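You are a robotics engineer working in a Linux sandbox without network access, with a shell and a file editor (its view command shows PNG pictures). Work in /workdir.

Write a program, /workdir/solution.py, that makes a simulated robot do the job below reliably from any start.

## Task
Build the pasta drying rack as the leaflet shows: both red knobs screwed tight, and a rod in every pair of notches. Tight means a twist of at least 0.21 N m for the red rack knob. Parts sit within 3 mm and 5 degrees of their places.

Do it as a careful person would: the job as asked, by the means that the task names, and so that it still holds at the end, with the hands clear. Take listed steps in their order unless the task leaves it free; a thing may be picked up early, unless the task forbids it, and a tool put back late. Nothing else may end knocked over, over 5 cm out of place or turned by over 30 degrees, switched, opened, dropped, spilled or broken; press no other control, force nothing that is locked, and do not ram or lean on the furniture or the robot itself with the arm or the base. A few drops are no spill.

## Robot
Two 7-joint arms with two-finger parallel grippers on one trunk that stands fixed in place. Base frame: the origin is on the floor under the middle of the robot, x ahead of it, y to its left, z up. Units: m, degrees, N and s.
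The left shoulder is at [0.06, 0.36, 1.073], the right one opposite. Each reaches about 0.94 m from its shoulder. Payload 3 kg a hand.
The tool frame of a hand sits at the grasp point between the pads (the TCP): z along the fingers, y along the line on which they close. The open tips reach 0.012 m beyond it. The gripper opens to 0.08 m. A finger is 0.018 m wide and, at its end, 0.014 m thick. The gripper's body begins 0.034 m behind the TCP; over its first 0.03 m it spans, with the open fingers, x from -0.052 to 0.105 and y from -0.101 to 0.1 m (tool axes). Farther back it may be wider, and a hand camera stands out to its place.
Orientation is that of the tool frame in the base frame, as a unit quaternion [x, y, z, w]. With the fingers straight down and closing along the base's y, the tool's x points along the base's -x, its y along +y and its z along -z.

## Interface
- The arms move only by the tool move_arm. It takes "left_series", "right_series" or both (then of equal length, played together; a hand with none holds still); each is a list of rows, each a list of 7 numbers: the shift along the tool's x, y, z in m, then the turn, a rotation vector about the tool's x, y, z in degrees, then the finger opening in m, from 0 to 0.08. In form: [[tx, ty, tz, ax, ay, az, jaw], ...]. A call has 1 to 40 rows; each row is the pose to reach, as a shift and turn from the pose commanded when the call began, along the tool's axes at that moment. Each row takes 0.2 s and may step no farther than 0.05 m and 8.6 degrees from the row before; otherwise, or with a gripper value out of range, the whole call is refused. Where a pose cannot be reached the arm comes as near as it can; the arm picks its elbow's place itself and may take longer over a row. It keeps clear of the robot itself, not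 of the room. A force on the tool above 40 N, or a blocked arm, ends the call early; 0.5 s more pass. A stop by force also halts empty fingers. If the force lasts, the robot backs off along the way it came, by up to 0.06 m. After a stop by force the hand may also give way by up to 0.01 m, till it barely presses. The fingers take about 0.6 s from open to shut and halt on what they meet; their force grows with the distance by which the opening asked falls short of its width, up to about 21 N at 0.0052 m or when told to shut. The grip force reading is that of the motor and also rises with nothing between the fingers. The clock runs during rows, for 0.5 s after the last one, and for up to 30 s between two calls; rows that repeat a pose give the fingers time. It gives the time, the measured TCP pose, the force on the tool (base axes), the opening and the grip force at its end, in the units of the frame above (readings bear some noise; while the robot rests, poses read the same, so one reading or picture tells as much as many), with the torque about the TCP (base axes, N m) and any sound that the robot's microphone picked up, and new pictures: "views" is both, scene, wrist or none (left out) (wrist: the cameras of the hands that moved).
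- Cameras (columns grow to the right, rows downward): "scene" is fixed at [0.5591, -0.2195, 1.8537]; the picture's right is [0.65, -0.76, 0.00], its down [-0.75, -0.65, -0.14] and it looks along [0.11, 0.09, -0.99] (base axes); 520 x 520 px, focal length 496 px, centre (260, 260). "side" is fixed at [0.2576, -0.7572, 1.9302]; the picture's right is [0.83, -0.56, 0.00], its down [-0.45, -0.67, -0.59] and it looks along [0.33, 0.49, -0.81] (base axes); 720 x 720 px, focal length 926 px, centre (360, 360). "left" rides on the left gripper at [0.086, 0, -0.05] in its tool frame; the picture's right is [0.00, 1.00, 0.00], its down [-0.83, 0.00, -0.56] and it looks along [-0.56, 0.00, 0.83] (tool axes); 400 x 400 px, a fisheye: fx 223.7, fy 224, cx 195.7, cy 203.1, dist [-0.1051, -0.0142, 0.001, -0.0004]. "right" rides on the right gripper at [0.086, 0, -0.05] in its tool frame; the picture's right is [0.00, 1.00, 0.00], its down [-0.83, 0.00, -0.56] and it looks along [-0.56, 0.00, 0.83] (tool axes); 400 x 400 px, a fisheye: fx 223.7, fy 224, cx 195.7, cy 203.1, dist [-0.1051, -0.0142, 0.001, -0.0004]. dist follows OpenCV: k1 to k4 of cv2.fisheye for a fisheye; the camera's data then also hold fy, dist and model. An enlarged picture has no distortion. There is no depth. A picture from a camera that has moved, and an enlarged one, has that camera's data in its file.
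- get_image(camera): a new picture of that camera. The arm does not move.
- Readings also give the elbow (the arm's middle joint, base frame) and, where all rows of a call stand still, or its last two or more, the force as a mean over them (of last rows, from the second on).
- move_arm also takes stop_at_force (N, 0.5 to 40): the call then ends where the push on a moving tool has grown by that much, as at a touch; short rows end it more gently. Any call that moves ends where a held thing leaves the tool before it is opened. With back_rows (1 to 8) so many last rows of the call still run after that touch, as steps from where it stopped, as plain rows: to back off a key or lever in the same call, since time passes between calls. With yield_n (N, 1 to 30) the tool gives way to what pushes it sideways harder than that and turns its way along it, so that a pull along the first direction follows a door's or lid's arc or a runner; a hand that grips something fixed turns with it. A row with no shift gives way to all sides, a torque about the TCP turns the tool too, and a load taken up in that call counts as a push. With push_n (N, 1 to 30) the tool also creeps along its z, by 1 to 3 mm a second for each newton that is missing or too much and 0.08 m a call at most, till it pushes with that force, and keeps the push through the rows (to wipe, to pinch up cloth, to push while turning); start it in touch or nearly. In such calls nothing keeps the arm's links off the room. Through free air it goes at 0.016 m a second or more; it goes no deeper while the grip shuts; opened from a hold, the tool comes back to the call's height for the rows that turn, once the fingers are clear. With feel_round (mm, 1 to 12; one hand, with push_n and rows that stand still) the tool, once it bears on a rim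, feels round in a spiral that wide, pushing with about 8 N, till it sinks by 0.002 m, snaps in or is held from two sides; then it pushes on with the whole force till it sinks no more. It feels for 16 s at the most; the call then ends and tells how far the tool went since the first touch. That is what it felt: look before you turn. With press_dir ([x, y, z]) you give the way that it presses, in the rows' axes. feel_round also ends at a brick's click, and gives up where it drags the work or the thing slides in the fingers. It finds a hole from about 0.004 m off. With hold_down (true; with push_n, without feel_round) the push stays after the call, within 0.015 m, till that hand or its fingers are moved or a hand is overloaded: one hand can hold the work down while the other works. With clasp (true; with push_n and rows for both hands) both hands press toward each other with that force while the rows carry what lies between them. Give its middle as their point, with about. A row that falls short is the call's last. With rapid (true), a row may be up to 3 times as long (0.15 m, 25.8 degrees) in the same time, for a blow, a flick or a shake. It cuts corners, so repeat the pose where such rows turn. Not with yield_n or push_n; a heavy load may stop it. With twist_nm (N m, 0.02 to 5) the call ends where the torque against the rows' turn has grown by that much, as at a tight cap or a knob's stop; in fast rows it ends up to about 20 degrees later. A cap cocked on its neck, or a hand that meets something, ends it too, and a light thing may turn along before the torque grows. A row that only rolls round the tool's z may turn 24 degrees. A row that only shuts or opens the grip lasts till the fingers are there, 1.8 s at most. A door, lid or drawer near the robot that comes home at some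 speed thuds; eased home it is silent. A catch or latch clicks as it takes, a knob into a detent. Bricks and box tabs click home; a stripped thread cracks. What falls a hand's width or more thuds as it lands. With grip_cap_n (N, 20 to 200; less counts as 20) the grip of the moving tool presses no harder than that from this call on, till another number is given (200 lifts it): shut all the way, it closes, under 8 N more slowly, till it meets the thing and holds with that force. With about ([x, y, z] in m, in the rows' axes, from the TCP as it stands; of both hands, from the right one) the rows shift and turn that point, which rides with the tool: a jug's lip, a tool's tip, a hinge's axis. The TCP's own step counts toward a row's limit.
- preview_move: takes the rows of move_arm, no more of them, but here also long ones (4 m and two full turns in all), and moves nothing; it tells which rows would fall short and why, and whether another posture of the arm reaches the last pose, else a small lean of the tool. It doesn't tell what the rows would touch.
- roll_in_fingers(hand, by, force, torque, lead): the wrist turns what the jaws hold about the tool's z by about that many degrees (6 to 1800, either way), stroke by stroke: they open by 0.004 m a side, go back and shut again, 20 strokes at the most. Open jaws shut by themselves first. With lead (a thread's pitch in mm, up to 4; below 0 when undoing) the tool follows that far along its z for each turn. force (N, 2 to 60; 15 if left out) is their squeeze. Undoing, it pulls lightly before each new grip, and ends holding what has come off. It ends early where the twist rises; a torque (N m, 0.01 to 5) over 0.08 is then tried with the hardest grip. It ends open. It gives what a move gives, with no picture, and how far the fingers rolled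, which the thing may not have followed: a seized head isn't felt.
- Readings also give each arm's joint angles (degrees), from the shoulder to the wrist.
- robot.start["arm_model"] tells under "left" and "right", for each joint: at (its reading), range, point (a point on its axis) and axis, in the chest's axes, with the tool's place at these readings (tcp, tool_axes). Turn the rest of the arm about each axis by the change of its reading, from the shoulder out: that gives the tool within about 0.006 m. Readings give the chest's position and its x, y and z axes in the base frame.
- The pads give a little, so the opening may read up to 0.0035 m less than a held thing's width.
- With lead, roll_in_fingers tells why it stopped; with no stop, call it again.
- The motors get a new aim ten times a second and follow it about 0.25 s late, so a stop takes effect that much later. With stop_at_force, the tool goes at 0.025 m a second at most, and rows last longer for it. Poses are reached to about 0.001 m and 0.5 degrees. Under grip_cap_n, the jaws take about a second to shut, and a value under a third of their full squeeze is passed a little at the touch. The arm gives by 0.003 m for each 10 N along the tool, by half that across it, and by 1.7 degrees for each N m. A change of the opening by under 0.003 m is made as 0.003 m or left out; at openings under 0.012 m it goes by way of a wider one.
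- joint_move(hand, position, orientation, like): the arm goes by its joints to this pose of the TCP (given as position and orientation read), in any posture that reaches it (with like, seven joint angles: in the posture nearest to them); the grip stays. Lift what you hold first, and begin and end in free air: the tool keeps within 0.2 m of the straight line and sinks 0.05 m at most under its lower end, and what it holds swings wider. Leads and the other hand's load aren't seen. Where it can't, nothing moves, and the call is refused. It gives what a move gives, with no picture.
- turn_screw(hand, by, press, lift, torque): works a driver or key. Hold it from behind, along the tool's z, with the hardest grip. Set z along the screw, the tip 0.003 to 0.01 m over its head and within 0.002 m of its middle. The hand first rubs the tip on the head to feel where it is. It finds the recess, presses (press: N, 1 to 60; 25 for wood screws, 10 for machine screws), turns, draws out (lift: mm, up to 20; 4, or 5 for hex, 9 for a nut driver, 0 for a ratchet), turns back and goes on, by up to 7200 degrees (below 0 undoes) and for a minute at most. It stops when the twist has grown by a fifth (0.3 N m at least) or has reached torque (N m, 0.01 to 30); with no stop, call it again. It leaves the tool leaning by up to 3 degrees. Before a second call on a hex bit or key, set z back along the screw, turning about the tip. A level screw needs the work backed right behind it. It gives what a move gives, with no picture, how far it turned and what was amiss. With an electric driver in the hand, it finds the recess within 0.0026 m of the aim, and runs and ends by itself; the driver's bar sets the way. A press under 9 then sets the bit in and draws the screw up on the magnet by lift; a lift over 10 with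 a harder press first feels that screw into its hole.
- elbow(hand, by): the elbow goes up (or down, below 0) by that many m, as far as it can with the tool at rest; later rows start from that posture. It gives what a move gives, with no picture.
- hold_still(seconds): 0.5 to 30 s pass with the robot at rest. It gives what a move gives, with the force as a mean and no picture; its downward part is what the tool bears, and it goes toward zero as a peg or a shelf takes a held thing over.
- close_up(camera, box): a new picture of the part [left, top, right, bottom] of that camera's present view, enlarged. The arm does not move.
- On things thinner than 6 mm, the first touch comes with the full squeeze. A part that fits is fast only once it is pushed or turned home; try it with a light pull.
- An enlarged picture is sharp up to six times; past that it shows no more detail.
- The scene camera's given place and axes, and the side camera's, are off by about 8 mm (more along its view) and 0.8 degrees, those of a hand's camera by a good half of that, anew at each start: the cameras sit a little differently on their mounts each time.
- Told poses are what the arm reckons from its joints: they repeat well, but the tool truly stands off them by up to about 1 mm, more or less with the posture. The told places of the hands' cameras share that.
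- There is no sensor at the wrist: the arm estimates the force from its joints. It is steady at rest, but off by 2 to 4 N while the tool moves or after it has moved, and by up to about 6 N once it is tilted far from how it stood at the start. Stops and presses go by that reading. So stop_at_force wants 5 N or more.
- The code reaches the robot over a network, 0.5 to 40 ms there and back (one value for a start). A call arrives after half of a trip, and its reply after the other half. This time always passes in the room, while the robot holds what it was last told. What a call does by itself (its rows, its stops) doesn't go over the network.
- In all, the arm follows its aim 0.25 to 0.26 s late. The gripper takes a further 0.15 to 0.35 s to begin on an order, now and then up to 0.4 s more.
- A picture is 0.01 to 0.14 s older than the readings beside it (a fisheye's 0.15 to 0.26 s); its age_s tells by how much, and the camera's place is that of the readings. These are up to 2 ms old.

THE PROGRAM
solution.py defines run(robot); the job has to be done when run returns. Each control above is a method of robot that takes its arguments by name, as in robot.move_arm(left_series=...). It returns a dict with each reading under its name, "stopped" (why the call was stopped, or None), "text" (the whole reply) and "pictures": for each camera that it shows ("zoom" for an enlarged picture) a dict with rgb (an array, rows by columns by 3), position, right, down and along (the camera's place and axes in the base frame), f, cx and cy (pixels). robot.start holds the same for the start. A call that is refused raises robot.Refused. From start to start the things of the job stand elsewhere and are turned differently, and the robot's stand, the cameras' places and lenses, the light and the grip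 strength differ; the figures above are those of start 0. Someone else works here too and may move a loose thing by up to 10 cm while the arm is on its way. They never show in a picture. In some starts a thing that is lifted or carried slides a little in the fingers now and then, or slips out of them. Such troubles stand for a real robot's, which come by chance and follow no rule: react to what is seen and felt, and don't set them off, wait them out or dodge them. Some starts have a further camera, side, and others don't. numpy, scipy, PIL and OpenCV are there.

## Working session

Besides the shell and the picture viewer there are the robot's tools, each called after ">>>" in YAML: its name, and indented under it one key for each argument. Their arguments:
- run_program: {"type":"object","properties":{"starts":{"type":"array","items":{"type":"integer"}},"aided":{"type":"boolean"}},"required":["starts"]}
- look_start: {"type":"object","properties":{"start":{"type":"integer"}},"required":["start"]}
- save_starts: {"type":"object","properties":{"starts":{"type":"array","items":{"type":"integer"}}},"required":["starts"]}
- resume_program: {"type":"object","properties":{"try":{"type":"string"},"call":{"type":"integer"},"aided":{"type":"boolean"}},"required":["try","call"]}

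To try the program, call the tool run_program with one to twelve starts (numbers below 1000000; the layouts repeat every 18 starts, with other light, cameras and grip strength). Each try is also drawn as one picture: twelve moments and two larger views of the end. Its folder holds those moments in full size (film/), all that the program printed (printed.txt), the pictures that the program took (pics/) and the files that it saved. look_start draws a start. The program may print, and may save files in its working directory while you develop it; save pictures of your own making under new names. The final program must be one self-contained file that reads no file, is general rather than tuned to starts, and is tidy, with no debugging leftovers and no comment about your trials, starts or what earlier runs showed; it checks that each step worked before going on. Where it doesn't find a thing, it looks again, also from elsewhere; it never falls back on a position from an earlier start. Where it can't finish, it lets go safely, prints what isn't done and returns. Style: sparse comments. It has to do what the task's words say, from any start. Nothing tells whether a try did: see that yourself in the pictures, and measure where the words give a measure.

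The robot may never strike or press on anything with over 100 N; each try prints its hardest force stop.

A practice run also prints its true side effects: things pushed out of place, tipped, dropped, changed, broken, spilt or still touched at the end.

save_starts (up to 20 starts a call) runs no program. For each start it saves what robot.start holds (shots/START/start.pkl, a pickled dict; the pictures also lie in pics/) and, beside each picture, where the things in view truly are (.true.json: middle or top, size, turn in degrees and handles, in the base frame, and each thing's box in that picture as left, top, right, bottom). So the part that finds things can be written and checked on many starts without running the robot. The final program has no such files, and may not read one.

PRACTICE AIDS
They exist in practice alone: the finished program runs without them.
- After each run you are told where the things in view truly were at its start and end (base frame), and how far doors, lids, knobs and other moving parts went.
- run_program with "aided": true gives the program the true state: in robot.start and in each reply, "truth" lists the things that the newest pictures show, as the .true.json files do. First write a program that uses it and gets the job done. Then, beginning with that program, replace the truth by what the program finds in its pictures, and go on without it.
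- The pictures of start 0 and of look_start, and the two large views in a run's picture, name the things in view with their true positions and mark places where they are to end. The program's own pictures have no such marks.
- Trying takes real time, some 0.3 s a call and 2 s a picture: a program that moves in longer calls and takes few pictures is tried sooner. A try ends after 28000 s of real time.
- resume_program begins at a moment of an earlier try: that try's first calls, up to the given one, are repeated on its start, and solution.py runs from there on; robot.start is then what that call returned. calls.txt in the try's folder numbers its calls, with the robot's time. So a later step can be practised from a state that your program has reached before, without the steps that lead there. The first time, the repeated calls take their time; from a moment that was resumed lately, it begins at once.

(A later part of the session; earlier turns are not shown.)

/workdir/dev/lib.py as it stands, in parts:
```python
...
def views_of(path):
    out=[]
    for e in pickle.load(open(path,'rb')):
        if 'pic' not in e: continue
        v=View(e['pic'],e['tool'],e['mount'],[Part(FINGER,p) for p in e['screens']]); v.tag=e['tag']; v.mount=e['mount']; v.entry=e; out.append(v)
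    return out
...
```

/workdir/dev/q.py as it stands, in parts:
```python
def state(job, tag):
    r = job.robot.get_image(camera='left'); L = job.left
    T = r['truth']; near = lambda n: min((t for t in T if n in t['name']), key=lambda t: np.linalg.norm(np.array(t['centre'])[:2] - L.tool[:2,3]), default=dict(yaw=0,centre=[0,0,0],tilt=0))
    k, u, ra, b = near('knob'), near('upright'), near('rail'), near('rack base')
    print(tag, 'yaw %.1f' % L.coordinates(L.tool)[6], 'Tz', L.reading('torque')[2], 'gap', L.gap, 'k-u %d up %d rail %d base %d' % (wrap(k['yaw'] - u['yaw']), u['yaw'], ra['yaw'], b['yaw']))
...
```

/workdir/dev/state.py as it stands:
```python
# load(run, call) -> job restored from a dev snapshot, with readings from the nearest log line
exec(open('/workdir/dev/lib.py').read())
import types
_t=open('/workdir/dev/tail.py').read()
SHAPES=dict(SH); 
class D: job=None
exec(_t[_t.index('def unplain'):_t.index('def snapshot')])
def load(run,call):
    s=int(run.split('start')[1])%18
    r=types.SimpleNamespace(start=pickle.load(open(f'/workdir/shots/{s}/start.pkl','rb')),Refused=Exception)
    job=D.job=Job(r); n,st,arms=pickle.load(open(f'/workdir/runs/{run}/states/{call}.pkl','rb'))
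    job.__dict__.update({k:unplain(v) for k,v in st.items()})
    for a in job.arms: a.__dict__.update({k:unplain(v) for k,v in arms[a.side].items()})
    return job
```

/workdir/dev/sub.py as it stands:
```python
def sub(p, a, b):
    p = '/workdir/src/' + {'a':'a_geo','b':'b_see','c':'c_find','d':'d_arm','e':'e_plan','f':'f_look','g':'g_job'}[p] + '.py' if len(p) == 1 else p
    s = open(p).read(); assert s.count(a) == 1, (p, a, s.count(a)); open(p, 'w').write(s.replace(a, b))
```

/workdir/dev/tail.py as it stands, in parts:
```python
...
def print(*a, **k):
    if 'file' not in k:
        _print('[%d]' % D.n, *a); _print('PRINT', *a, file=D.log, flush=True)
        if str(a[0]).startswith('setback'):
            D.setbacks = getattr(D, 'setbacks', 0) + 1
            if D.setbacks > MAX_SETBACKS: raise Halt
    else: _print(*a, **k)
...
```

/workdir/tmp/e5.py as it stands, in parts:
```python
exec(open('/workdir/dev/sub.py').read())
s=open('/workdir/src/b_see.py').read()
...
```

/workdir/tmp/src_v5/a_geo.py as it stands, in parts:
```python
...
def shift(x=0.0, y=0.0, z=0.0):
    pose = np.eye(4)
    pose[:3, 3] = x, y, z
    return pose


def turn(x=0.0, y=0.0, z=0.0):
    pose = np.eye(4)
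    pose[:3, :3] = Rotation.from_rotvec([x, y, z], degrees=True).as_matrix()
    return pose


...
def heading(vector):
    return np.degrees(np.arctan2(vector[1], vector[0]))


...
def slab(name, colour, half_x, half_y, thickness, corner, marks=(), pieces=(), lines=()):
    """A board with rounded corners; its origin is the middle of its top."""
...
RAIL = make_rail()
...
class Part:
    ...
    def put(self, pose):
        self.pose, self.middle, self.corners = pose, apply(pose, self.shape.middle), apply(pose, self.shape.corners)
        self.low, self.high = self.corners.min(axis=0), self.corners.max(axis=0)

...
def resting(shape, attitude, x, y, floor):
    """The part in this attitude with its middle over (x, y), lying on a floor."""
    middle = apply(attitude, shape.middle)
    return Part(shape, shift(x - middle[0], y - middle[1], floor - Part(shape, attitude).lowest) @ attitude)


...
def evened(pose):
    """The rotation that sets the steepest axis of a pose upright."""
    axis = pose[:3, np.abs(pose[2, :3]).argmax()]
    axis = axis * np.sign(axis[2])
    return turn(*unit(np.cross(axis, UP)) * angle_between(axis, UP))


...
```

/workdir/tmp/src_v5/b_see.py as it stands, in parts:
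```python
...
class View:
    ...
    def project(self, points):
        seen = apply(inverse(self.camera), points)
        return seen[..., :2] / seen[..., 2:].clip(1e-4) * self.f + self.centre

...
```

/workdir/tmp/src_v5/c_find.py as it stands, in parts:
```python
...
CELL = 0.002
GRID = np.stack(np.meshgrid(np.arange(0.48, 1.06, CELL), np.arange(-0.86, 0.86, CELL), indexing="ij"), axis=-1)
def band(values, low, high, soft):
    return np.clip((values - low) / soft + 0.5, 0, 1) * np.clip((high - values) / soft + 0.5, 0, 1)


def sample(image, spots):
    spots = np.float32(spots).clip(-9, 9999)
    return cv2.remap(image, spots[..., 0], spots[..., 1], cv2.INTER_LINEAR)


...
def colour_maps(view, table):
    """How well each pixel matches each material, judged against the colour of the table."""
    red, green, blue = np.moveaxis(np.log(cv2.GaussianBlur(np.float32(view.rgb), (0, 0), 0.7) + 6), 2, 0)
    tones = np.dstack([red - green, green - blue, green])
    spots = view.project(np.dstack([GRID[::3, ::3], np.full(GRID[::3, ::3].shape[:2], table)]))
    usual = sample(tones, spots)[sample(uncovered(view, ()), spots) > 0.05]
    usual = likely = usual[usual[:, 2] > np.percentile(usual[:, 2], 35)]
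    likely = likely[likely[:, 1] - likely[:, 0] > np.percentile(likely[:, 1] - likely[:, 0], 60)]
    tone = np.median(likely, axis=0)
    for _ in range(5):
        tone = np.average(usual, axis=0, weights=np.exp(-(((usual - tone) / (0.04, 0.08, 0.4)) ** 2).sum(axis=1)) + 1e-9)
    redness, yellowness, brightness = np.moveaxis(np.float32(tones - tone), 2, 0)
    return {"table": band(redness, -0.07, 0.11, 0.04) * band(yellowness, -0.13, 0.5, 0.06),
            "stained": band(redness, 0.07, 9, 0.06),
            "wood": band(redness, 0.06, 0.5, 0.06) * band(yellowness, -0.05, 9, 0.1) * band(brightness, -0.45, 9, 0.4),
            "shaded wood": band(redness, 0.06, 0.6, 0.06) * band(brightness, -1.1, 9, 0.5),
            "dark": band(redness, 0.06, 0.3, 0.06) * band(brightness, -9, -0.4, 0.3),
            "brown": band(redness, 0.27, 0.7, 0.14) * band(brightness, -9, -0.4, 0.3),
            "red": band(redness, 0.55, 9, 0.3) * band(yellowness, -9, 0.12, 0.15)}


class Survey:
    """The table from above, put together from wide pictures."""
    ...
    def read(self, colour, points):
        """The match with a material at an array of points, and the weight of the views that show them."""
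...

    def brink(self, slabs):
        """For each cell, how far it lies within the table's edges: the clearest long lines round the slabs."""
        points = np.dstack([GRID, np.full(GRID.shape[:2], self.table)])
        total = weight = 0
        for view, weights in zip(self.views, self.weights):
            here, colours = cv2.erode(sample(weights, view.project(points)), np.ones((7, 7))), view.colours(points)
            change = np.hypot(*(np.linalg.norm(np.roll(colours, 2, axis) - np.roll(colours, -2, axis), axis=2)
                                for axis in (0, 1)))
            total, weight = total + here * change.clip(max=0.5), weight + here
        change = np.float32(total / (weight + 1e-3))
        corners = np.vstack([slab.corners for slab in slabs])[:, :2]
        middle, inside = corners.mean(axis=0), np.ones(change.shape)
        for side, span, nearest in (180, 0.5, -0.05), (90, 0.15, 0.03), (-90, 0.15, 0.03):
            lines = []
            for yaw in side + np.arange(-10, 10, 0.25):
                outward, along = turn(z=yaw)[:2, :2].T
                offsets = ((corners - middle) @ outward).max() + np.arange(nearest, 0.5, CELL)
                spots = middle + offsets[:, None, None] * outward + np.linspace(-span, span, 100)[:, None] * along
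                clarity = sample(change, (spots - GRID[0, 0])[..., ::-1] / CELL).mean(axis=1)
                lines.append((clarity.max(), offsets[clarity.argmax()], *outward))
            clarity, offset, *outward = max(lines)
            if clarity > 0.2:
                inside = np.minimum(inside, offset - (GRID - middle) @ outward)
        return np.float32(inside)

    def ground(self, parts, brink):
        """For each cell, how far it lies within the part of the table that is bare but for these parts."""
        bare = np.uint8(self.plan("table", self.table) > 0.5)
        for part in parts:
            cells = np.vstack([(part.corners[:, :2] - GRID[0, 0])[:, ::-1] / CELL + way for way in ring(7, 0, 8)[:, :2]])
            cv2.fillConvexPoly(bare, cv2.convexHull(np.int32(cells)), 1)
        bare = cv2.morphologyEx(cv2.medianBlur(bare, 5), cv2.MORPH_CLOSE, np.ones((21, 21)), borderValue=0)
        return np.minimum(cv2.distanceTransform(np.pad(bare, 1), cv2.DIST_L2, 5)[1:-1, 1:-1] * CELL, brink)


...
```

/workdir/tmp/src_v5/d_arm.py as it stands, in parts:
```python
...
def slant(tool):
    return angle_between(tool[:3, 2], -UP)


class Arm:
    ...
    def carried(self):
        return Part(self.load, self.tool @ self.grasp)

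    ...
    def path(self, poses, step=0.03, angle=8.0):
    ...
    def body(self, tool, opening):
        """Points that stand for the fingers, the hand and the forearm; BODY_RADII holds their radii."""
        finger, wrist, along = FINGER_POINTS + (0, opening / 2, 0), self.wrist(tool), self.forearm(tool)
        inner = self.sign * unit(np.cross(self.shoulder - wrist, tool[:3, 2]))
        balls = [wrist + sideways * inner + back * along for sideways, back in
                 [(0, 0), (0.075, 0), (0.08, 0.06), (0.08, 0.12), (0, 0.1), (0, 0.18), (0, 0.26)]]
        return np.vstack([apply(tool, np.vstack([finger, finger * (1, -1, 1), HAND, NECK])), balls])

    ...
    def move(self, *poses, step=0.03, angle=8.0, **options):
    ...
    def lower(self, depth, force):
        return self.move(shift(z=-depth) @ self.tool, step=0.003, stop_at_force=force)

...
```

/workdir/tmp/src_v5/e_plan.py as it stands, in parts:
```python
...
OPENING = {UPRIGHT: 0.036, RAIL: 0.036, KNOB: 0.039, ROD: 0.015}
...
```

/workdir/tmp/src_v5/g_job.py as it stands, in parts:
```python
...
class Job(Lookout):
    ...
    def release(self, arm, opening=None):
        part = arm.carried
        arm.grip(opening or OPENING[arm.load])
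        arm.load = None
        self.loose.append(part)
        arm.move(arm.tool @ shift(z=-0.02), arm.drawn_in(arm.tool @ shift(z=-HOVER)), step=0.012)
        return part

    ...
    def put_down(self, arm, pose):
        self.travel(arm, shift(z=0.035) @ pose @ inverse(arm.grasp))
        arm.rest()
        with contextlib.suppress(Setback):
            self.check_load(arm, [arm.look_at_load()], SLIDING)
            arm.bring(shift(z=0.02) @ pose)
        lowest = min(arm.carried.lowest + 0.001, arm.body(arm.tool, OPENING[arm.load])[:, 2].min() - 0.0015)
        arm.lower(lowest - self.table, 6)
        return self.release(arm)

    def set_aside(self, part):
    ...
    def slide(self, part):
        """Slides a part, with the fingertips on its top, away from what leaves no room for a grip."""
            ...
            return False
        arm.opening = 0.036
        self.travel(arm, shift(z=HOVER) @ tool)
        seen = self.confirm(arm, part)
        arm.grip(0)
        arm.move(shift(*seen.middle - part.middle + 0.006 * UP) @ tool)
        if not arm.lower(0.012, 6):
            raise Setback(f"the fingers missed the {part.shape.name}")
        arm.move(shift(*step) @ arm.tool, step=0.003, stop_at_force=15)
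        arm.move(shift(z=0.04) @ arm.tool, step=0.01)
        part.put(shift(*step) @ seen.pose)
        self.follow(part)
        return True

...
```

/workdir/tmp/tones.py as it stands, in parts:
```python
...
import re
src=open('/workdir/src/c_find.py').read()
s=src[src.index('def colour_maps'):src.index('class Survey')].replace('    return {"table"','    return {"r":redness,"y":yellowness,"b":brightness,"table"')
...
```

View /workdir/tmp/a.png

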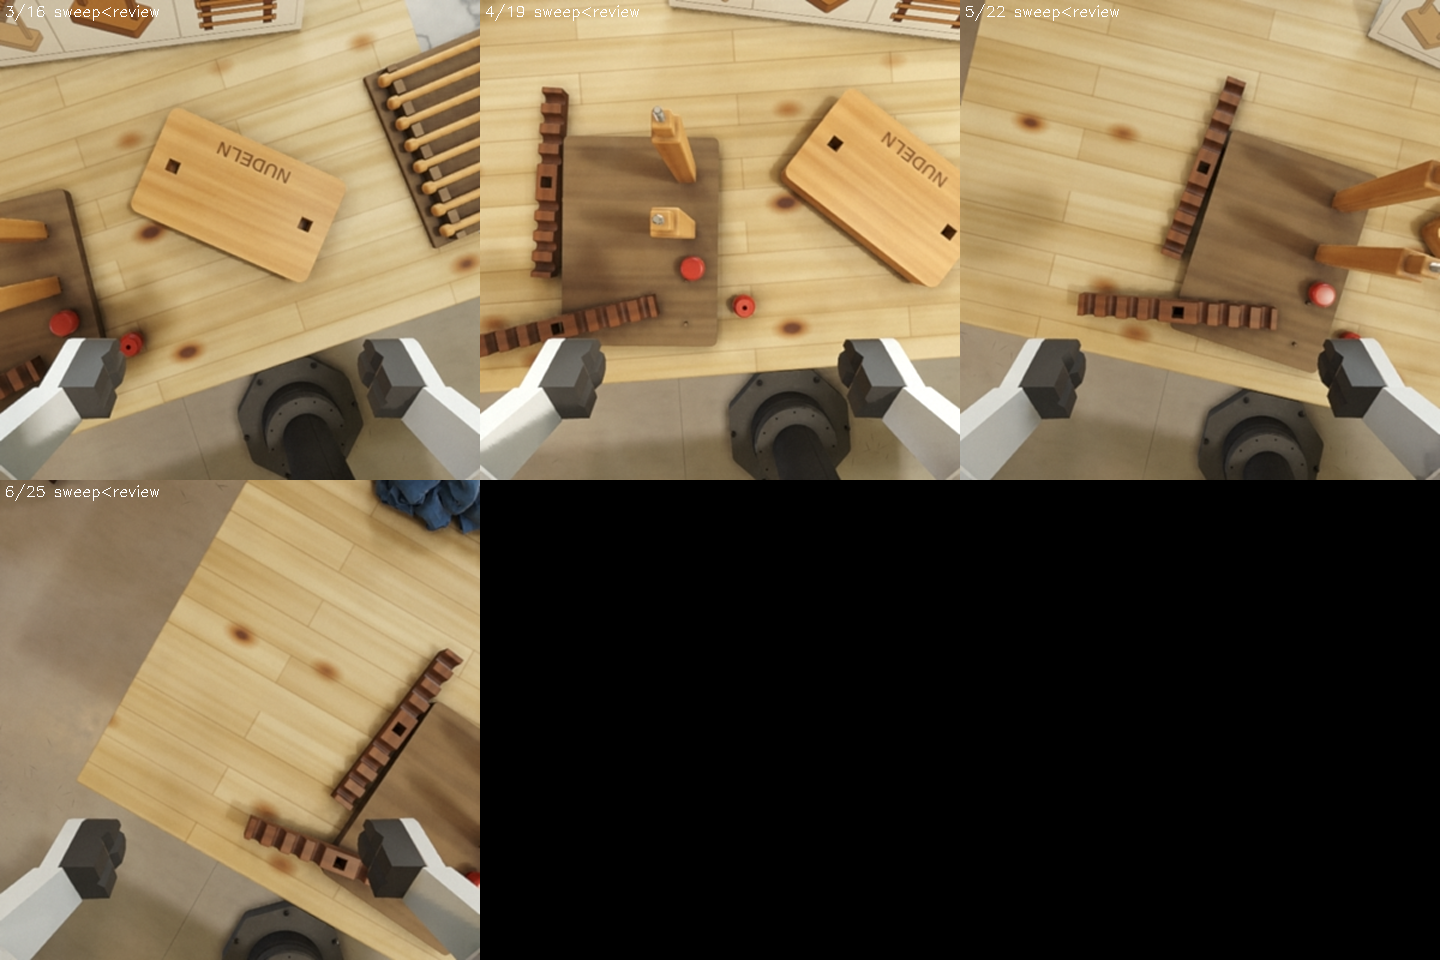

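```bash
cd /workdir; ls runs/*/log.pkl | tr '\n' ' '; cat > tmp/t.py <<'EOF'
exec(open('/workdir/dev/state.py').read())
ims=[]
for run in ('038_start8','038_start9','037_start12','037_start15','036_start5','036_start11'):
    V=views_of(f'runs/{run}/log.pkl')[:7]
    st=sorted(int(os.path.basename(f)[:-4]) for f in glob.glob(f'runs/{run}/states/*.pkl'))[1]
    job=load(run,st); S=Survey(V,job.table)
    points = np.dstack([GRID, np.full(GRID.shape[:2], S.table)])
    total = weight = col= 0
    for view, weights in zip(S.views, S.weights):
        here, colours = cv2.erode(sample(weights, view.project(points)), np.ones((7, 7))), view.colours(points)
        change = np.hypot(*(np.linalg.norm(np.roll(colours, 2, axis) - np.roll(colours, -2, axis), axis=2) for axis in (0, 1)))
        total, weight = total + here * change.clip(max=0.5), weight + here
        col=col+here[...,None]*sample(view.rgb,view.project(points))
    change = np.float32(total / (weight + 1e-3))
    a=np.uint8(np.dstack([change*500]*3)); b=S.brink(job.slabs); a[np.abs(b)<.0015]=(0,0,255)
    c=np.uint8(col/(weight[...,None]+1e-6))[...,::-1]
    ims.append(np.hstack([a[::-1,::-1],c[::-1,::-1]]))
cv2.imwrite('tmp/a.png',cv2.resize(np.vstack(ims),None,fx=.85,fy=.85,interpolation=cv2.INTER_AREA))
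EOF
python tmp/t.py; grep -n "def colours" -A6 src/b_see.py
```

```text
runs/003_start0/log.pkl runs/006_start0/log.pkl runs/007_start0/log.pkl runs/008_start0/log.pkl runs/008_start1/log.pkl runs/008_start2/log.pkl runs/008_start3/log.pkl runs/008_start4/log.pkl runs/008_start5/log.pkl runs/008_start7/log.pkl runs/008_start8/log.pkl runs/009_start5/log.pkl runs/010_start5/log.pkl runs/011_start5/log.pkl runs/012_start5/log.pkl runs/013_start5/log.pkl runs/014_start5/log.pkl runs/015_start5/log.pkl runs/016_start5/log.pkl runs/017_start5/log.pkl runs/018_start5/log.pkl runs/019_start14/log.pkl runs/020_start14/log.pkl runs/021_start3/log.pkl runs/022_start3/log.pkl runs/023_start3/log.pkl runs/024_start3/log.pkl runs/025_start11/log.pkl runs/026_start11/log.pkl runs/027_start11/log.pkl runs/028_start16/log.pkl runs/029_start11/log.pkl runs/030_start11/log.pkl runs/031_start11/log.pkl runs/032_start11/log.pkl runs/033_start11/log.pkl runs/033_start5/log.pkl runs/034_start11/log.pkl runs/035_start11/log.pkl runs/036_start11/log.pkl runs/036_start5/log.pkl runs/037_start12/log.pkl runs/037_start15/log.pkl runs/037_start8/log.pkl runs/037_start9/log.pkl runs/038_start8/log.pkl runs/038_start9/log.pkl 34:    def colours(self, points, blur=0.7):
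35-        """Logarithmic colours at an array of points of shape (rows, columns, 3)."""
36-        level = max(0, round(np.log2(blur / 0.7) * 2))
37-        if level not in self.blurred:
38-            self.blurred[level] = np.log(cv2.GaussianBlur(np.float32(self.rgb), (0, 0), 0.7 * 2 ** (level / 2)) + 12)
39-        spots = np.float32(self.project(points)).clip(-9, 9999)
40-        return cv2.remap(self.blurred[level], spots[..., 0], spots[..., 1], cv2.INTER_LINEAR,
```

View /workdir/tmp/a.png

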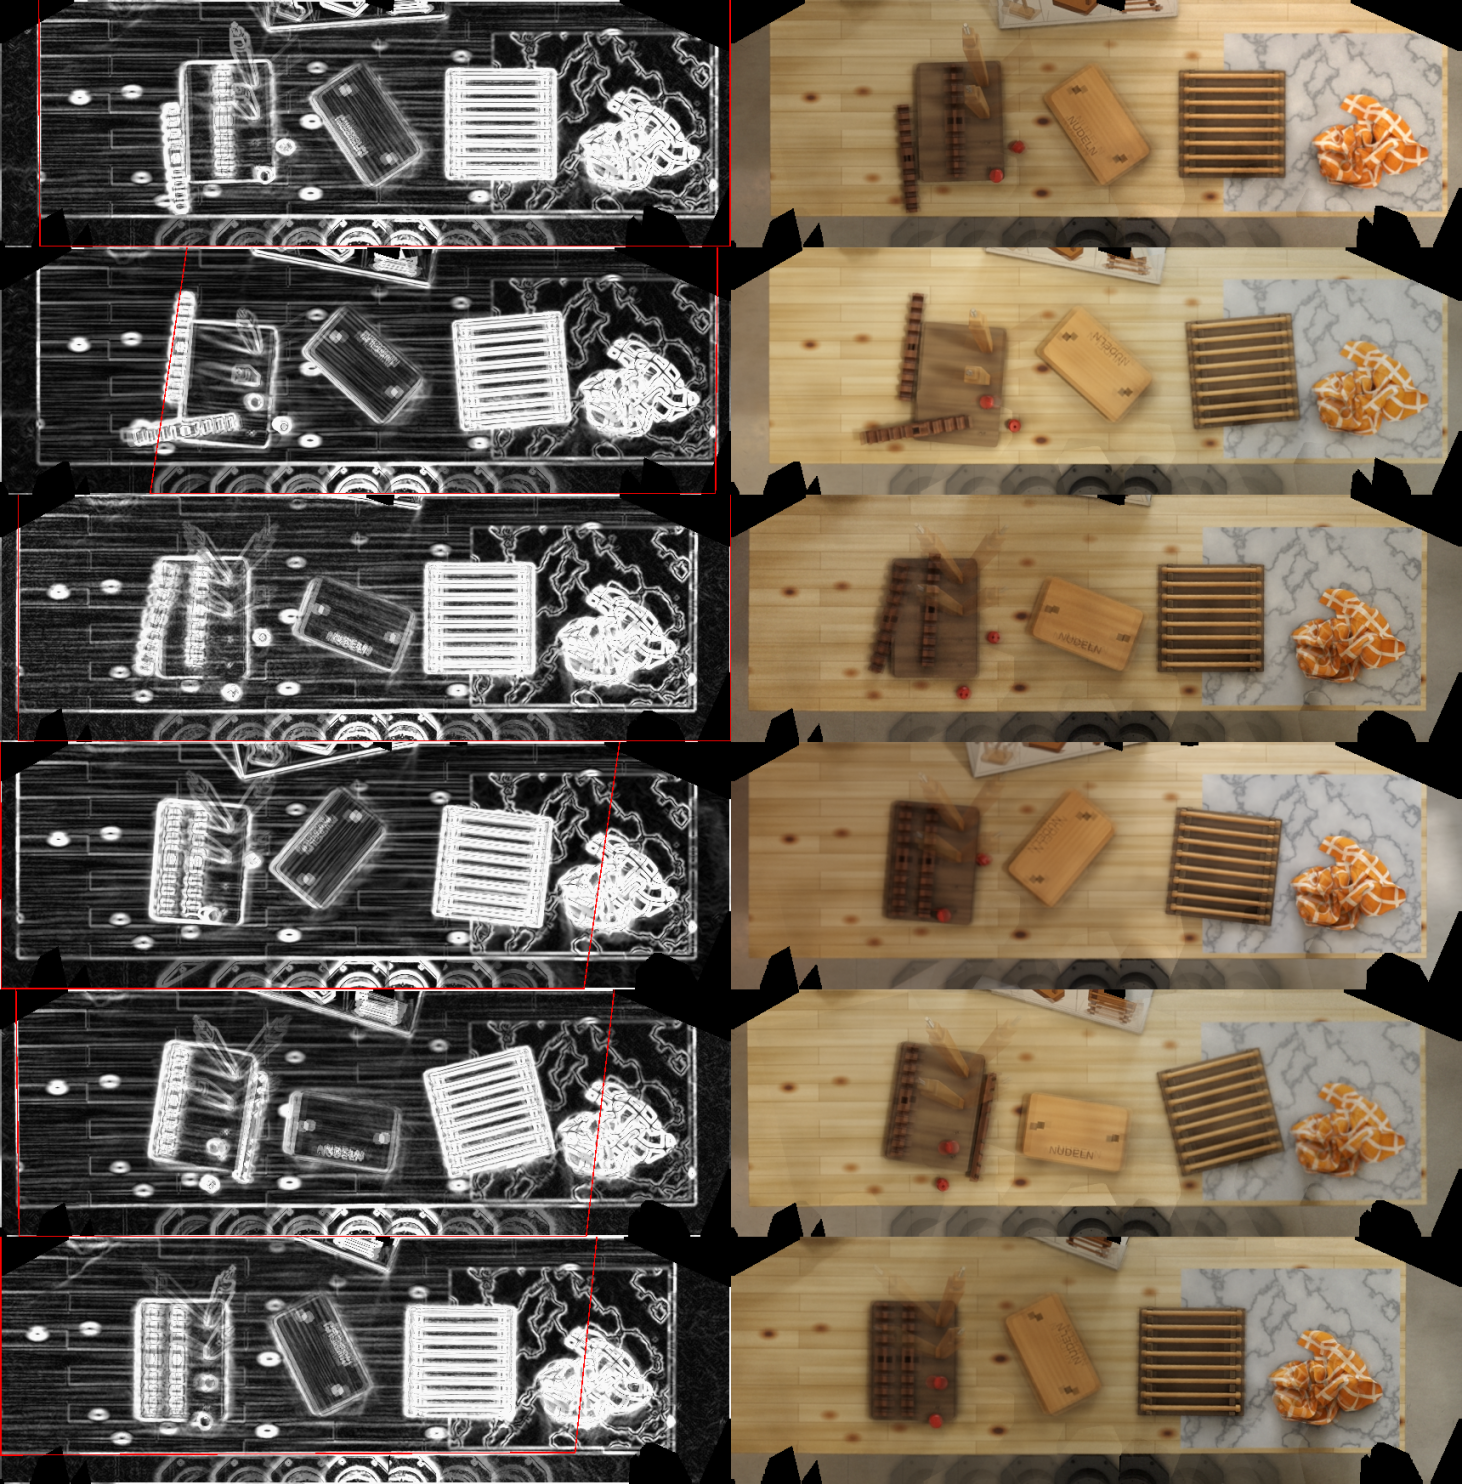

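```bash
cd /workdir; cat > tmp/ed.py <<'EOF'
exec(open('/workdir/dev/sub.py').read())
s=open('src/c_find.py').read()
a=s.index('    def brink(self'); b=s.index('    def ground(self')
s=s[:a]+'''    def brink(self, slabs):
        """For each cell, how far it lies within the table's edges: long lines beyond which its colour ends for good."""
        tone, weight = self.read("yellowness", np.dstack([GRID, np.full(GRID.shape[:2], self.table)]))
        tone = np.pad(np.float32(np.where(weight > 3e-3, tone, np.nan))[1:-1, 1:-1], 1, constant_values=np.nan)
        corners = np.vstack([slab.corners for slab in slabs])[:, :2]
        middle, inside = corners.mean(axis=0), np.ones(tone.shape)
        for side, span, nearest in (180, 0.5, -0.05), (90, 0.18, 0.0), (-90, 0.18, 0.0):
            lines = []
            for yaw in side + np.arange(-10, 10, 0.25):
                outward, along = turn(z=yaw)[:2, :2].T
                offsets = ((corners - middle) @ outward).max() + np.arange(nearest, 0.6, CELL)
                spots = middle + offsets[:, None, None] * outward + np.linspace(-span, span, 100)[:, None] * along
                tones = sample(tone, ((spots - GRID[0, 0]) / CELL).clip(0, np.array(tone.shape) - 1)[..., ::-1])
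                within, beyond, farther = tones[:-24], tones[4:-20], tones[24:]
                clarity = (np.nan_to_num(within - beyond).clip(-0.3, 0.3)
                           - 2 * np.nan_to_num(farther - beyond - 0.05).clip(0, 0.3)).mean(axis=1)
                lines.append((clarity.max(), offsets[clarity.argmax() + 2], *outward))
            clarity, offset, *outward = max(lines)
            if os.environ.get('V'): print('   ', side, '%.2f' % clarity, (middle + offset * np.array(outward)).round(3), heading(outward), end='')
            if clarity > 0.06:
                inside = np.minimum(inside, offset - (GRID - middle) @ outward)
        return np.float32(inside)

'''+s[b:]
s=s.replace('''    return {"table": band(''','''    return {"yellowness": yellowness,
            "table": band(''')
open('src/c_find.py','w').write(s)
EOF
python tmp/ed.py; cat > tmp/t.py <<'EOF'
exec(open('/workdir/dev/state.py').read())
os.environ['V']='1'
for run in ('038_start8','038_start9','037_start12','037_start15','036_start5','036_start11','028_start16','024_start3','020_start14','021_start3','019_start14'):
    V=views_of(f'runs/{run}/log.pkl')
    st=sorted(int(os.path.basename(f)[:-4]) for f in glob.glob(f'runs/{run}/states/*.pkl'))
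    if len(st)<2 or 'sweep' not in V[0].tag: continue
    try: job=load(run,st[1])
    except Exception as e: print(run,e); continue
    for i in [i for i,v in enumerate(V) if 'sweep' in v.tag][::7][:3]:
        S=Survey(V[i:i+7],job.table); t=time.time(); print(run,i,end=''); S.brink(job.slabs); print(' %.1fs'%(time.time()-t),'tray+1.08: %.3f'%(job.tray.middle[1]+1.08))
EOF
python tmp/t.py 2>&1 | cut -c1-200
```

```text
038_start8 0    180 0.17 [ 0.548 -0.001] 179.75000000000003    90 0.15 [0.762 0.768] 90.5    -90 0.16 [ 0.765 -0.828] -90.25000000000001 0.3s tray+1.08: 0.760
038_start9 0    180 0.14 [ 0.55  -0.009] 180.0    90 0.12 [0.759 0.77 ] 90.25000000000001    -90 0.13 [ 0.763 -0.828] -89.99999999999999 0.3s tray+1.08: 0.735
038_start9 29    180 0.13 [ 0.55  -0.009] 180.0    90 0.12 [0.756 0.77 ] 90.5    -90 0.12 [ 0.756 -0.829] -90.5 0.3s tray+1.08: 0.735
038_start9 65    180 0.13 [ 0.549 -0.008] 179.75000000000003    90 0.12 [0.759 0.77 ] 90.25000000000001    -90 0.12 [ 0.763 -0.83 ] -89.99999999999999 0.3s tray+1.08: 0.735
037_start12 0    180 0.17 [0.548 0.043] 180.0    90 0.18 [0.765 0.818] 89.99999999999999    -90 0.19 [ 0.758 -0.778] -90.5 0.3s tray+1.08: 0.810
037_start12 52    180 0.16 [0.548 0.043] 180.0    90 0.17 [0.765 0.818] 89.99999999999999    -90 0.19 [ 0.758 -0.78 ] -90.5 0.3s tray+1.08: 0.810
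037_start12 107    180 0.15 [0.548 0.043] 180.0    90 0.17 [0.765 0.818] 89.99999999999999    -90 0.19 [ 0.751 -0.779] -91.0 0.3s tray+1.08: 0.810
037_start15 0    180 0.17 [0.549 0.056] 179.75000000000003    90 0.15 [0.776 0.817] 90.5    -90 0.18 [ 0.779 -0.778] -90.25000000000001 0.3s tray+1.08: 0.779
037_start15 18    180 0.17 [0.549 0.056] 179.75000000000003    90 0.16 [0.783 0.818] 89.99999999999999    -90 0.18 [ 0.779 -0.778] -90.25000000000001 0.3s tray+1.08: 0.779
037_start15 91    180 0.12 [0.549 0.056] 179.75000000000003    90 0.16 [0.783 0.818] 89.99999999999999    -90 0.17 [ 0.786 -0.779] -89.75 0.3s tray+1.08: 0.779
036_start5 0    180 0.15 [0.548 0.045] 180.0    90 0.13 [0.746 0.82 ] 91.0    -90 0.12 [ 0.767 -0.778] -89.5 0.3s tray+1.08: 0.787
036_start5 25    180 0.15 [0.548 0.045] 180.0    90 0.13 [0.743 0.82 ] 91.25000000000001    -90 0.12 [ 0.764 -0.778] -89.75 0.3s tray+1.08: 0.787
036_start11 0    180 0.18 [0.548 0.102] 180.0    90 0.02 [0.78  0.542] 89.00000000000001    -90 0.17 [ 0.765 -0.729] -90.5 0.3s tray+1.08: 0.855
```

```bash
cd /workdir; sed -i "/os.environ.get('V')/d" src/c_find.py; sed -n 279,337p runs/038_start9/log.txt | sed 's/ q [-0-9 ]*$//; s/ T \[[^]]*\]//; s/moved \[[^]]*\]//' | grep -v "travel\|rest<" | cut -c1-170; sed -n 403,416p runs/038_start8/log.txt | grep FIT | tail -2 | cut -c1-170
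```

```text
== set_aside call 90 real 161 ['knob[0.6291 0.0978 0.7539]']
93 LOOK 23 confirm<take<set_aside f1040
   FIT knob [23] confirm 0.96 mid [0.6289 0.0975 0.7534] yaw67.9 tilt90.2  err [-0.1 -0.5  0.4] true yaw -79.0 tilt 90
94 t173 move L 4 settle<take<set_aside  [0.6152 0.0952 0.7862] yaw11.4 sl25 F [-0.1, -0.9, 1.1] gap 0.0394 0.0
95 t174 move L 2 settle<take<set_aside  [0.6151 0.0951 0.7862] yaw11.3 sl25 F [-0.2, -1.6, 0.8] gap 0.0394 0.0
96 t175 move L 2 settle<take<set_aside  [0.6152 0.0942 0.7862] yaw11.3 sl25 F [0.2, -1.5, 1.4] gap 0.0394 0.1
97 t176 move L 2 settle<take<set_aside  [0.6161 0.0951 0.7862] yaw11.8 sl25 F [0.0, -1.6, 1.2] gap 0.0394 0.0
98 t178 move L 6 take<set_aside {'stop_at_force': 10} [0.6266 0.0973 0.7605] yaw11.3 sl25 F [-1.1, -1.8, 1.3] gap 0.0394 0.1
99 t179 move L 1 grip<take<set_aside  [0.6266 0.0973 0.7606] yaw11.3 sl25 F [-1.0, -1.9, 1.3] gap 0.0262 27.8
100 t180 move L 4 take<set_aside  [0.6265 0.0967 0.7959] yaw11.3 sl25 F [1.2, -1.0, -1.0] gap 0.0266 28.1
103 LOOK 24 put_down<set_aside f633
   FIT knob [24] check_load 0.96 mid [0.6475 0.148  0.7898] yaw91.1 tilt17.6  err [-0.5 -0.   0.8] true yaw 160.0 tilt 18
104 t187 move L 3 settle<bring<put_down<set_aside  [0.6487 0.1424 0.7778] yaw-88.6 sl46 F [0.2, -0.9, 1.4] gap 0.0266 28.0
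105 t188 move L 2 settle<bring<put_down<set_aside  [0.6487 0.1424 0.7778] yaw-88.6 sl46 F [0.1, -0.8, 1.4] gap 0.0266 27.9
106 t189 move L 2 settle<bring<put_down<set_aside  [0.6478 0.1421 0.7778] yaw-88.6 sl46 F [0.6, -0.9, 0.4] gap 0.0266 28.1
107 t190 move L 2 settle<bring<put_down<set_aside  [0.6477 0.1422 0.7786] yaw-88.7 sl47 F [1.1, -0.6, 0.0] gap 0.0266 28.1
108 t192 move L 8 lower<put_down<set_aside {'stop_at_force': 6} [0.6479 0.1417 0.7576] yaw-88.6 sl47 F [0.6, 1.0, 4.7] gap 0.0266 27.6
109 t193 move L 1 grip<release<put_down<set_aside  [0.6481 0.1416 0.7567] yaw-88.6 sl47 F [1.6, 0.9, 1.6] gap 0.0384 0.1
110 t195 move L 7 release<put_down<set_aside  [0.6493 0.091  0.8044] yaw-88.7 sl47 F [-1.1, -0.7, -0.1] gap 0.0384 0.1
113 LOOK 25 view_of<examine<follow<set_aside f1110
   FIT knob [25] examine 0.91 mid [0.6479 0.1458 0.754 ] yaw90.2 tilt17.8  err [-0.1  1.8  3. ] true yaw 159.0 tilt 0
   FIT knob [25] examine 0.91 mid [0.6479 0.1457 0.7539] yaw88.3 tilt17.8  err [-0.1  1.7  2.9] true yaw 159.0 tilt 0
== advance call 113 real 203 []
== push_base call 113 real 203 []
116 t210 move R 10 push_base {'stop_at_force': 10} [ 0.8288 -0.0772  0.7658] yaw137.3 sl13 F [-0.5, 1.5, -0.2] gap 0.08 0.1
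117 t218 move R 39 push_base {'stop_at_force': 22} [ 0.758  -0.0547  0.7734] yaw126.5 sl13 F [2.0, -4.6, 2.5] gap 0.08 0.1
118 t220 move R 6 push_base  [ 0.7473 -0.0549  0.8301] yaw126.7 sl13 F [-0.1, 0.4, -0.3] gap 0.08 0.2
121 LOOK 26 view_of<measure_base<push_base f316
   FIT base [26] measure_base 0.92 mid [0.746  0.033  0.7553] yaw35.8 tilt0.0  err [-1.   0.   0.3] true yaw 36.0 tilt 0
== advance call 121 real 227 []
== push_base call 121 real 227 []
123 t228 move R 11 push_base {'stop_at_force': 10} [ 0.797  -0.0369  0.7649] yaw125.7 sl8 F [0.9, 0.9, 1.5] gap 0.08 0.0
124 t231 move R 14 push_base {'stop_at_force': 22} [ 0.7536 -0.0094  0.7657] yaw122.5 sl8 F [2.9, -3.0, 2.4] gap 0.08 0.0
125 t233 move R 6 push_base  [ 0.7469 -0.0163  0.824 ] yaw122.6 sl8 F [-1.0, -0.1, 0.9] gap 0.08 0.0
128 LOOK 27 view_of<measure_base<push_base f313
   FIT base [27] measure_base 0.91 mid [0.7224 0.0648 0.7553] yaw32.2 tilt0.0  err [-0.6 -0.2  0.3] true yaw 32.0 tilt 0
== advance call 128 real 241 []
== push_base call 128 real 241 []
== set_aside call 128 real 241 ['knob[0.6479 0.1457 0.7539]']
132 LOOK 28 confirm<take<set_aside f884
   FIT knob [28] confirm 0.71 mid [0.6474 0.1452 0.7533] yaw88.5 tilt17.8  err [-0.6  1.2  2.3] true yaw 159.0 tilt 0
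== SETBACK in set_aside the knob is not where it was
== SETBACK in advance the knob is not where it was
   FIT rail [42, 43] examine 0.57 mid [0.6906 0.448  0.7548] yaw5.0 tilt97.8 moved [ 0.6 -3.2  1.1 -7.8  0.1  0. ] err [ 0.6 -5.   5.8] true yaw 95.0 tilt 0
   FIT rail [42, 43] examine 0.74 mid [0.6897 0.451  0.7496] yaw5.0 tilt179.6 moved [-0.1 -0.1 -0.3 -0.4 -0.  -0. ] err [-0.3 -2.   0.6] true yaw 95.0 tilt 0
```

```bash
cd /workdir; cat > tmp/ed.py <<'EOF'
exec(open('/workdir/dev/sub.py').read())
sub('g','''        lowest = min(arm.carried.lowest + 0.001, arm.body(arm.tool, OPENING[arm.load])[:, 2].min() - 0.0015)
        arm.lower(lowest - self.table, 6)
        return self.release(arm)
''','''        lowest = min(arm.carried.lowest, arm.body(arm.tool, OPENING[arm.load])[:, 2].min() - 0.0015)
        arm.lower(lowest - self.table, 6)
        part = self.release(arm)
        part.put(resting(part.shape, evened(part.pose) @ part.pose, *part.middle[:2], self.table).pose)
        return part
''')
sub('g','''        arm.move(shift(*step) @ arm.tool, step=0.003, stop_at_force=15)
''','''        arm.move(*[arm.tool] * 4, shift(*step) @ arm.tool, step=0.003, push_n=7)
''')
EOF
python tmp/ed.py; cat > tmp/t.py <<'EOF'
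exec(open('/workdir/dev/state.py').read())
job=load('038_start9',290); V=views_of('runs/038_start9/log.pkl'); S=Survey(V[:7],job.table)
job.brink=S.brink(job.slabs); job.ground=np.maximum(job.ground*0,np.minimum(job.brink,.98-GRID[...,0])).astype(np.float32)
def tr(arm,goal): print('travel',arm.side,goal[:3,3],slant(goal)); raise SystemExit
job.travel=tr
print(job.slide([p for p in job.loose if p.shape is RAIL][0]))
EOF
python tmp/t.py; sh dev/mk.sh "MAX_SETBACKS=3"; grep -n "def unit" -A3 src/a_geo.py
```

```text
travel left [0.8223 0.4341 0.8405] 0.00011459665254114654
53:def unit(vectors):
54-    return vectors / (np.linalg.norm(vectors, axis=-1, keepdims=True) + 1e-12)
55-
56-
```

>>> run_program:
  starts: [9,0,1,2]
  aided: true

```text
start 9: the program ran to its end; ended at 1282 s after 751 calls; force stops 0; side effects: none; picture: runs/039_start9/film.png
truly, at the start (base frame, m): pasta rack base middle [0.781, -0.001, 0.755], turned 48.0 degrees; pasta rack upright middle [0.818, 0.253, 0.843], turned -95.0 degrees; notched rail middle [0.822, 0.434, 0.749], turned -98.0 degrees; pasta rack upright middle [0.748, 0.259, 0.843], turned -95.0 degrees; notched rail middle [0.638, 0.423, 0.765], turned 9.0 degrees; drying rod middle [0.665, -0.354, 0.76], turned -175.0 degrees; drying rod middle [0.694, -0.352, 0.76], turned 5.0 degrees; drying rod middle [0.725, -0.349, 0.76], turned -175.0 degrees; drying rod middle [0.755, -0.347, 0.76], turned -175.0 degrees; drying rod middle [0.785, -0.344, 0.76], turned -175.0 degrees; drying rod middle [0.814, -0.342, 0.76], turned -175.0 degrees; drying rod middle [0.843, -0.339, 0.76], turned 5.0 degrees; drying rod middle [0.874, -0.337, 0.76], turned -175.0 degrees; red rack knob middle [0.7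, 0.254, 0.767], turned 32.0 degrees; red rack knob middle [0.644, 0.192, 0.751], turned 10.0 degrees; pasta rack parts board middle [0.738, 0.32, 0.752], turned -95.0 degrees
truly, at the end (base frame, m): pasta rack base middle [0.722, 0.064, 0.755], turned 32.0 degrees; pasta rack upright middle [0.646, 0.017, 0.85], turned -57.0 degrees; notched rail middle [0.646, 0.017, 0.929], turned -149.0 degrees; pasta rack upright middle [0.799, 0.112, 0.85], turned -147.0 degrees; notched rail middle [0.799, 0.112, 0.929], turned 31.0 degrees; drying rod middle [0.667, 0.157, 0.934], turned 122.0 degrees; drying rod middle [0.68, 0.135, 0.934], turned 122.0 degrees; drying rod middle [0.694, 0.113, 0.934], turned 122.0 degrees; drying rod middle [0.707, 0.09, 0.934], turned 122.0 degrees; drying rod middle [0.738, 0.039, 0.934], turned 122.0 degrees; drying rod middle [0.765, -0.005, 0.934], turned -58.0 degrees; drying rod middle [0.777, -0.028, 0.934], turned 122.0 degrees; drying rod middle [0.751, 0.017, 0.934], turned 122.0 degrees; red rack knob middle [0.646, 0.017, 0.949], turned 8.0 degrees; red rack knob middle [0.799, 0.112, 0.949], turned 22.0 degrees; orange tea towel middle [0.718, -0.627, 0.761], its own corners [[0.66, -0.525, 0.741], [0.747, -0.556, 0.741], [0.809, -0.573, 0.741], [0.709, -0.737, 0.741]], 25% lying open
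[594] setback: stopped in row 4 (right hand): the held thing left the tool; the commanded pose is now the measured one
[655] setback: no rod can be taken
[751] the rack is built
calls 751 views 128 real 1493

start 0: the program ran to its end; ended at 1386 s after 849 calls; force stops 0; side effects: none; picture: runs/039_start0/film.png
truly, at the start (base frame, m): pasta rack base middle [0.736, -0.028, 0.755], turned 82.0 degrees; pasta rack upright middle [0.837, 0.214, 0.843], turned -94.0 degrees; notched rail middle [0.732, 0.366, 0.765], turned 94.0 degrees; pasta rack upright middle [0.768, 0.219, 0.843], turned -94.0 degrees; notched rail middle [0.757, 0.292, 0.765], turned -94.0 degrees; drying rod middle [0.669, -0.424, 0.76], turned -165.0 degrees; drying rod middle [0.697, -0.416, 0.76], turned 15.0 degrees; drying rod middle [0.727, -0.409, 0.76], turned -165.0 degrees; drying rod middle [0.756, -0.401, 0.76], turned -165.0 degrees; drying rod middle [0.785, -0.393, 0.76], turned -165.0 degrees; drying rod middle [0.814, -0.386, 0.76], turned -165.0 degrees; drying rod middle [0.842, -0.378, 0.76], turned 15.0 degrees; drying rod middle [0.872, -0.37, 0.76], turned -165.0 degrees; red rack knob middle [0.683, 0.143, 0.751], turned 153.0 degrees; red rack knob middle [0.752, 0.152, 0.753], turned -162.0 degrees; pasta rack parts board middle [0.757, 0.28, 0.752], turned -94.0 degrees
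truly, at the end (base frame, m): pasta rack base middle [0.7, -0.016, 0.755], turned 75.0 degrees; pasta rack upright middle [0.723, 0.071, 0.85], turned 166.0 degrees; notched rail middle [0.677, -0.102, 0.929], turned 75.0 degrees; pasta rack upright middle [0.677, -0.102, 0.85], turned 163.0 degrees; notched rail middle [0.723, 0.071, 0.929], turned -106.0 degrees; drying rod middle [0.804, -0.044, 0.934], turned 165.0 degrees; drying rod middle [0.779, -0.036, 0.934], turned -15.0 degrees; drying rod middle [0.754, -0.03, 0.934], turned -15.0 degrees; drying rod middle [0.729, -0.022, 0.934], turned -15.0 degrees; drying rod middle [0.672, -0.006, 0.934], turned -15.0 degrees; drying rod middle [0.647, 0.0, 0.934], turned -15.0 degrees; drying rod middle [0.622, 0.008, 0.934], turned -15.0 degrees; drying rod middle [0.596, 0.013, 0.934], turned -15.0 degrees; red rack knob middle [0.723, 0.071, 0.949], turned -177.0 degrees; red rack knob middle [0.677, -0.102, 0.949], turned 21.0 degrees; orange tea towel middle [0.718, -0.677, 0.761], its own corners [[0.66, -0.575, 0.741], [0.747, -0.606, 0.741], [0.809, -0.623, 0.741], [0.709, -0.787, 0.741]], 25% lying open
[109] setback: the knob is not where it was expected
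[772] setback: a rod missed its notches
[849] the rack is built
calls 849 views 138 real 1676

start 1: the program ran to its end; ended at 864 s after 455 calls; force stops 0; side effects: none; picture: runs/039_start1/film.png
truly, at the start (base frame, m): pasta rack base middle [0.749, 0.098, 0.755], turned 105.0 degrees; pasta rack upright middle [0.845, 0.344, 0.843], turned -110.0 degrees; notched rail middle [0.809, 0.495, 0.765], turned -110.0 degrees; pasta rack upright middle [0.779, 0.368, 0.843], turned -110.0 degrees; notched rail middle [0.789, 0.441, 0.765], turned -110.0 degrees; drying rod middle [0.667, -0.202, 0.76], turned 170.0 degrees; drying rod middle [0.695, -0.207, 0.76], turned -10.0 degrees; drying rod middle [0.726, -0.212, 0.76], turned 170.0 degrees; drying rod middle [0.755, -0.217, 0.76], turned 170.0 degrees; drying rod middle [0.785, -0.222, 0.76], turned 170.0 degrees; drying rod middle [0.814, -0.227, 0.76], turned 170.0 degrees; drying rod middle [0.843, -0.232, 0.76], turned -10.0 degrees; drying rod middle [0.874, -0.237, 0.76], turned 170.0 degrees; red rack knob middle [0.671, 0.324, 0.751], turned 94.0 degrees; red rack knob middle [0.744, 0.314, 0.753], turned -23.0 degrees; rod board middle [0.77, -0.219, 0.752], turned -100.0 degrees
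truly, at the end (base frame, m): pasta rack base middle [0.705, 0.087, 0.755], turned 94.0 degrees; pasta rack upright middle [0.892, 0.209, 0.751], turned -143.0 degrees; notched rail middle [0.809, 0.495, 0.765], turned -110.0 degrees; pasta rack upright middle [0.712, -0.003, 0.85], turned -86.0 degrees; notched rail middle [0.789, 0.441, 0.765], turned -110.0 degrees; drying rod middle [0.667, -0.202, 0.76], turned 170.0 degrees; drying rod middle [0.695, -0.207, 0.76], turned -10.0 degrees; drying rod middle [0.726, -0.212, 0.76], turned 170.0 degrees; drying rod middle [0.755, -0.217, 0.76], turned 170.0 degrees; drying rod middle [0.785, -0.222, 0.76], turned 170.0 degrees; drying rod middle [0.814, -0.227, 0.76], turned 170.0 degrees; drying rod middle [0.843, -0.232, 0.76], turned -10.0 degrees; drying rod middle [0.874, -0.237, 0.76], turned 170.0 degrees; red rack knob middle [0.648, 0.627, 0.751], turned 170.0 degrees; red rack knob middle [0.672, 0.724, 0.751], turned 13.0 degrees; pasta rack parts board middle [0.785, 0.43, 0.752], turned -110.0 degrees
[85] setback: stopped in row 4 (left hand): the held thing left the tool; the commanded pose is now the measured one
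[259] setback: stopped in row 11 (left hand): the held thing left the tool; the commanded pose is now the measured one
[354] setback: no upright can be taken
[455] setback: no upright can be taken
halted
calls 455 views 111 real 892

start 2: the program ran to its end; ended at 895 s after 438 calls; force stops 2, the hardest at 60 N; side effects: none; picture: runs/039_start2/film.png
truly, at the start (base frame, m): pasta rack base middle [0.79, 0.103, 0.755], turned -3.0 degrees; pasta rack upright middle [0.789, 0.264, 0.843], turned -91.0 degrees; notched rail middle [0.705, 0.395, 0.765], turned -91.0 degrees; pasta rack upright middle [0.719, 0.265, 0.843], turned -91.0 degrees; notched rail middle [0.705, 0.337, 0.765], turned -91.0 degrees; drying rod middle [0.66, -0.322, 0.76], turned 178.0 degrees; drying rod middle [0.689, -0.323, 0.76], turned -2.0 degrees; drying rod middle [0.72, -0.324, 0.76], turned 178.0 degrees; drying rod middle [0.75, -0.325, 0.76], turned 178.0 degrees; drying rod middle [0.78, -0.327, 0.76], turned 178.0 degrees; drying rod middle [0.81, -0.328, 0.76], turned 178.0 degrees; drying rod middle [0.839, -0.329, 0.76], turned -2.0 degrees; drying rod middle [0.87, -0.33, 0.76], turned 178.0 degrees; red rack knob middle [0.644, 0.183, 0.751], turned -28.0 degrees; red rack knob middle [0.626, 0.293, 0.767], turned -125.0 degrees; rod board middle [0.765, -0.326, 0.752], turned -92.0 degrees
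truly, at the end (base frame, m): pasta rack base middle [0.774, 0.054, 0.755], turned 19.0 degrees; pasta rack upright middle [0.732, 0.35, 0.843], turned -101.0 degrees; notched rail middle [0.664, 0.459, 0.765], turned -101.0 degrees; pasta rack upright middle [0.642, 0.336, 0.843], turned -101.0 degrees; notched rail middle [0.655, 0.409, 0.765], turned -100.0 degrees; drying rod middle [0.66, -0.322, 0.76], turned 178.0 degrees; drying rod middle [0.689, -0.323, 0.76], turned -2.0 degrees; drying rod middle [0.72, -0.324, 0.76], turned 178.0 degrees; drying rod middle [0.75, -0.325, 0.76], turned 178.0 degrees; drying rod middle [0.78, -0.327, 0.76], turned 178.0 degrees; drying rod middle [0.81, -0.328, 0.76], turned 178.0 degrees; drying rod middle [0.839, -0.329, 0.76], turned -2.0 degrees; drying rod middle [0.87, -0.33, 0.76], turned 178.0 degrees; red rack knob middle [0.651, 0.601, 0.751], turned 160.0 degrees; red rack knob middle [0.572, 0.385, 0.767], turned -136.0 degrees; pasta rack parts board middle [0.657, 0.41, 0.752], turned -101.0 degrees
[211] setback: stopped in row 14 (left hand): the force on the tool passed its limit at 56 N (the readings are from after the stop); the commanded pose is now the measured one
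[263] setback: stopped in row 4 (left hand): the force on the tool passed its limit at 60 N (the readings are from after the stop); the commanded pose is now the measured one
[351] setback: a upright was not found
[438] setback: a upright was not found
halted
calls 438 views 103 real 877
```

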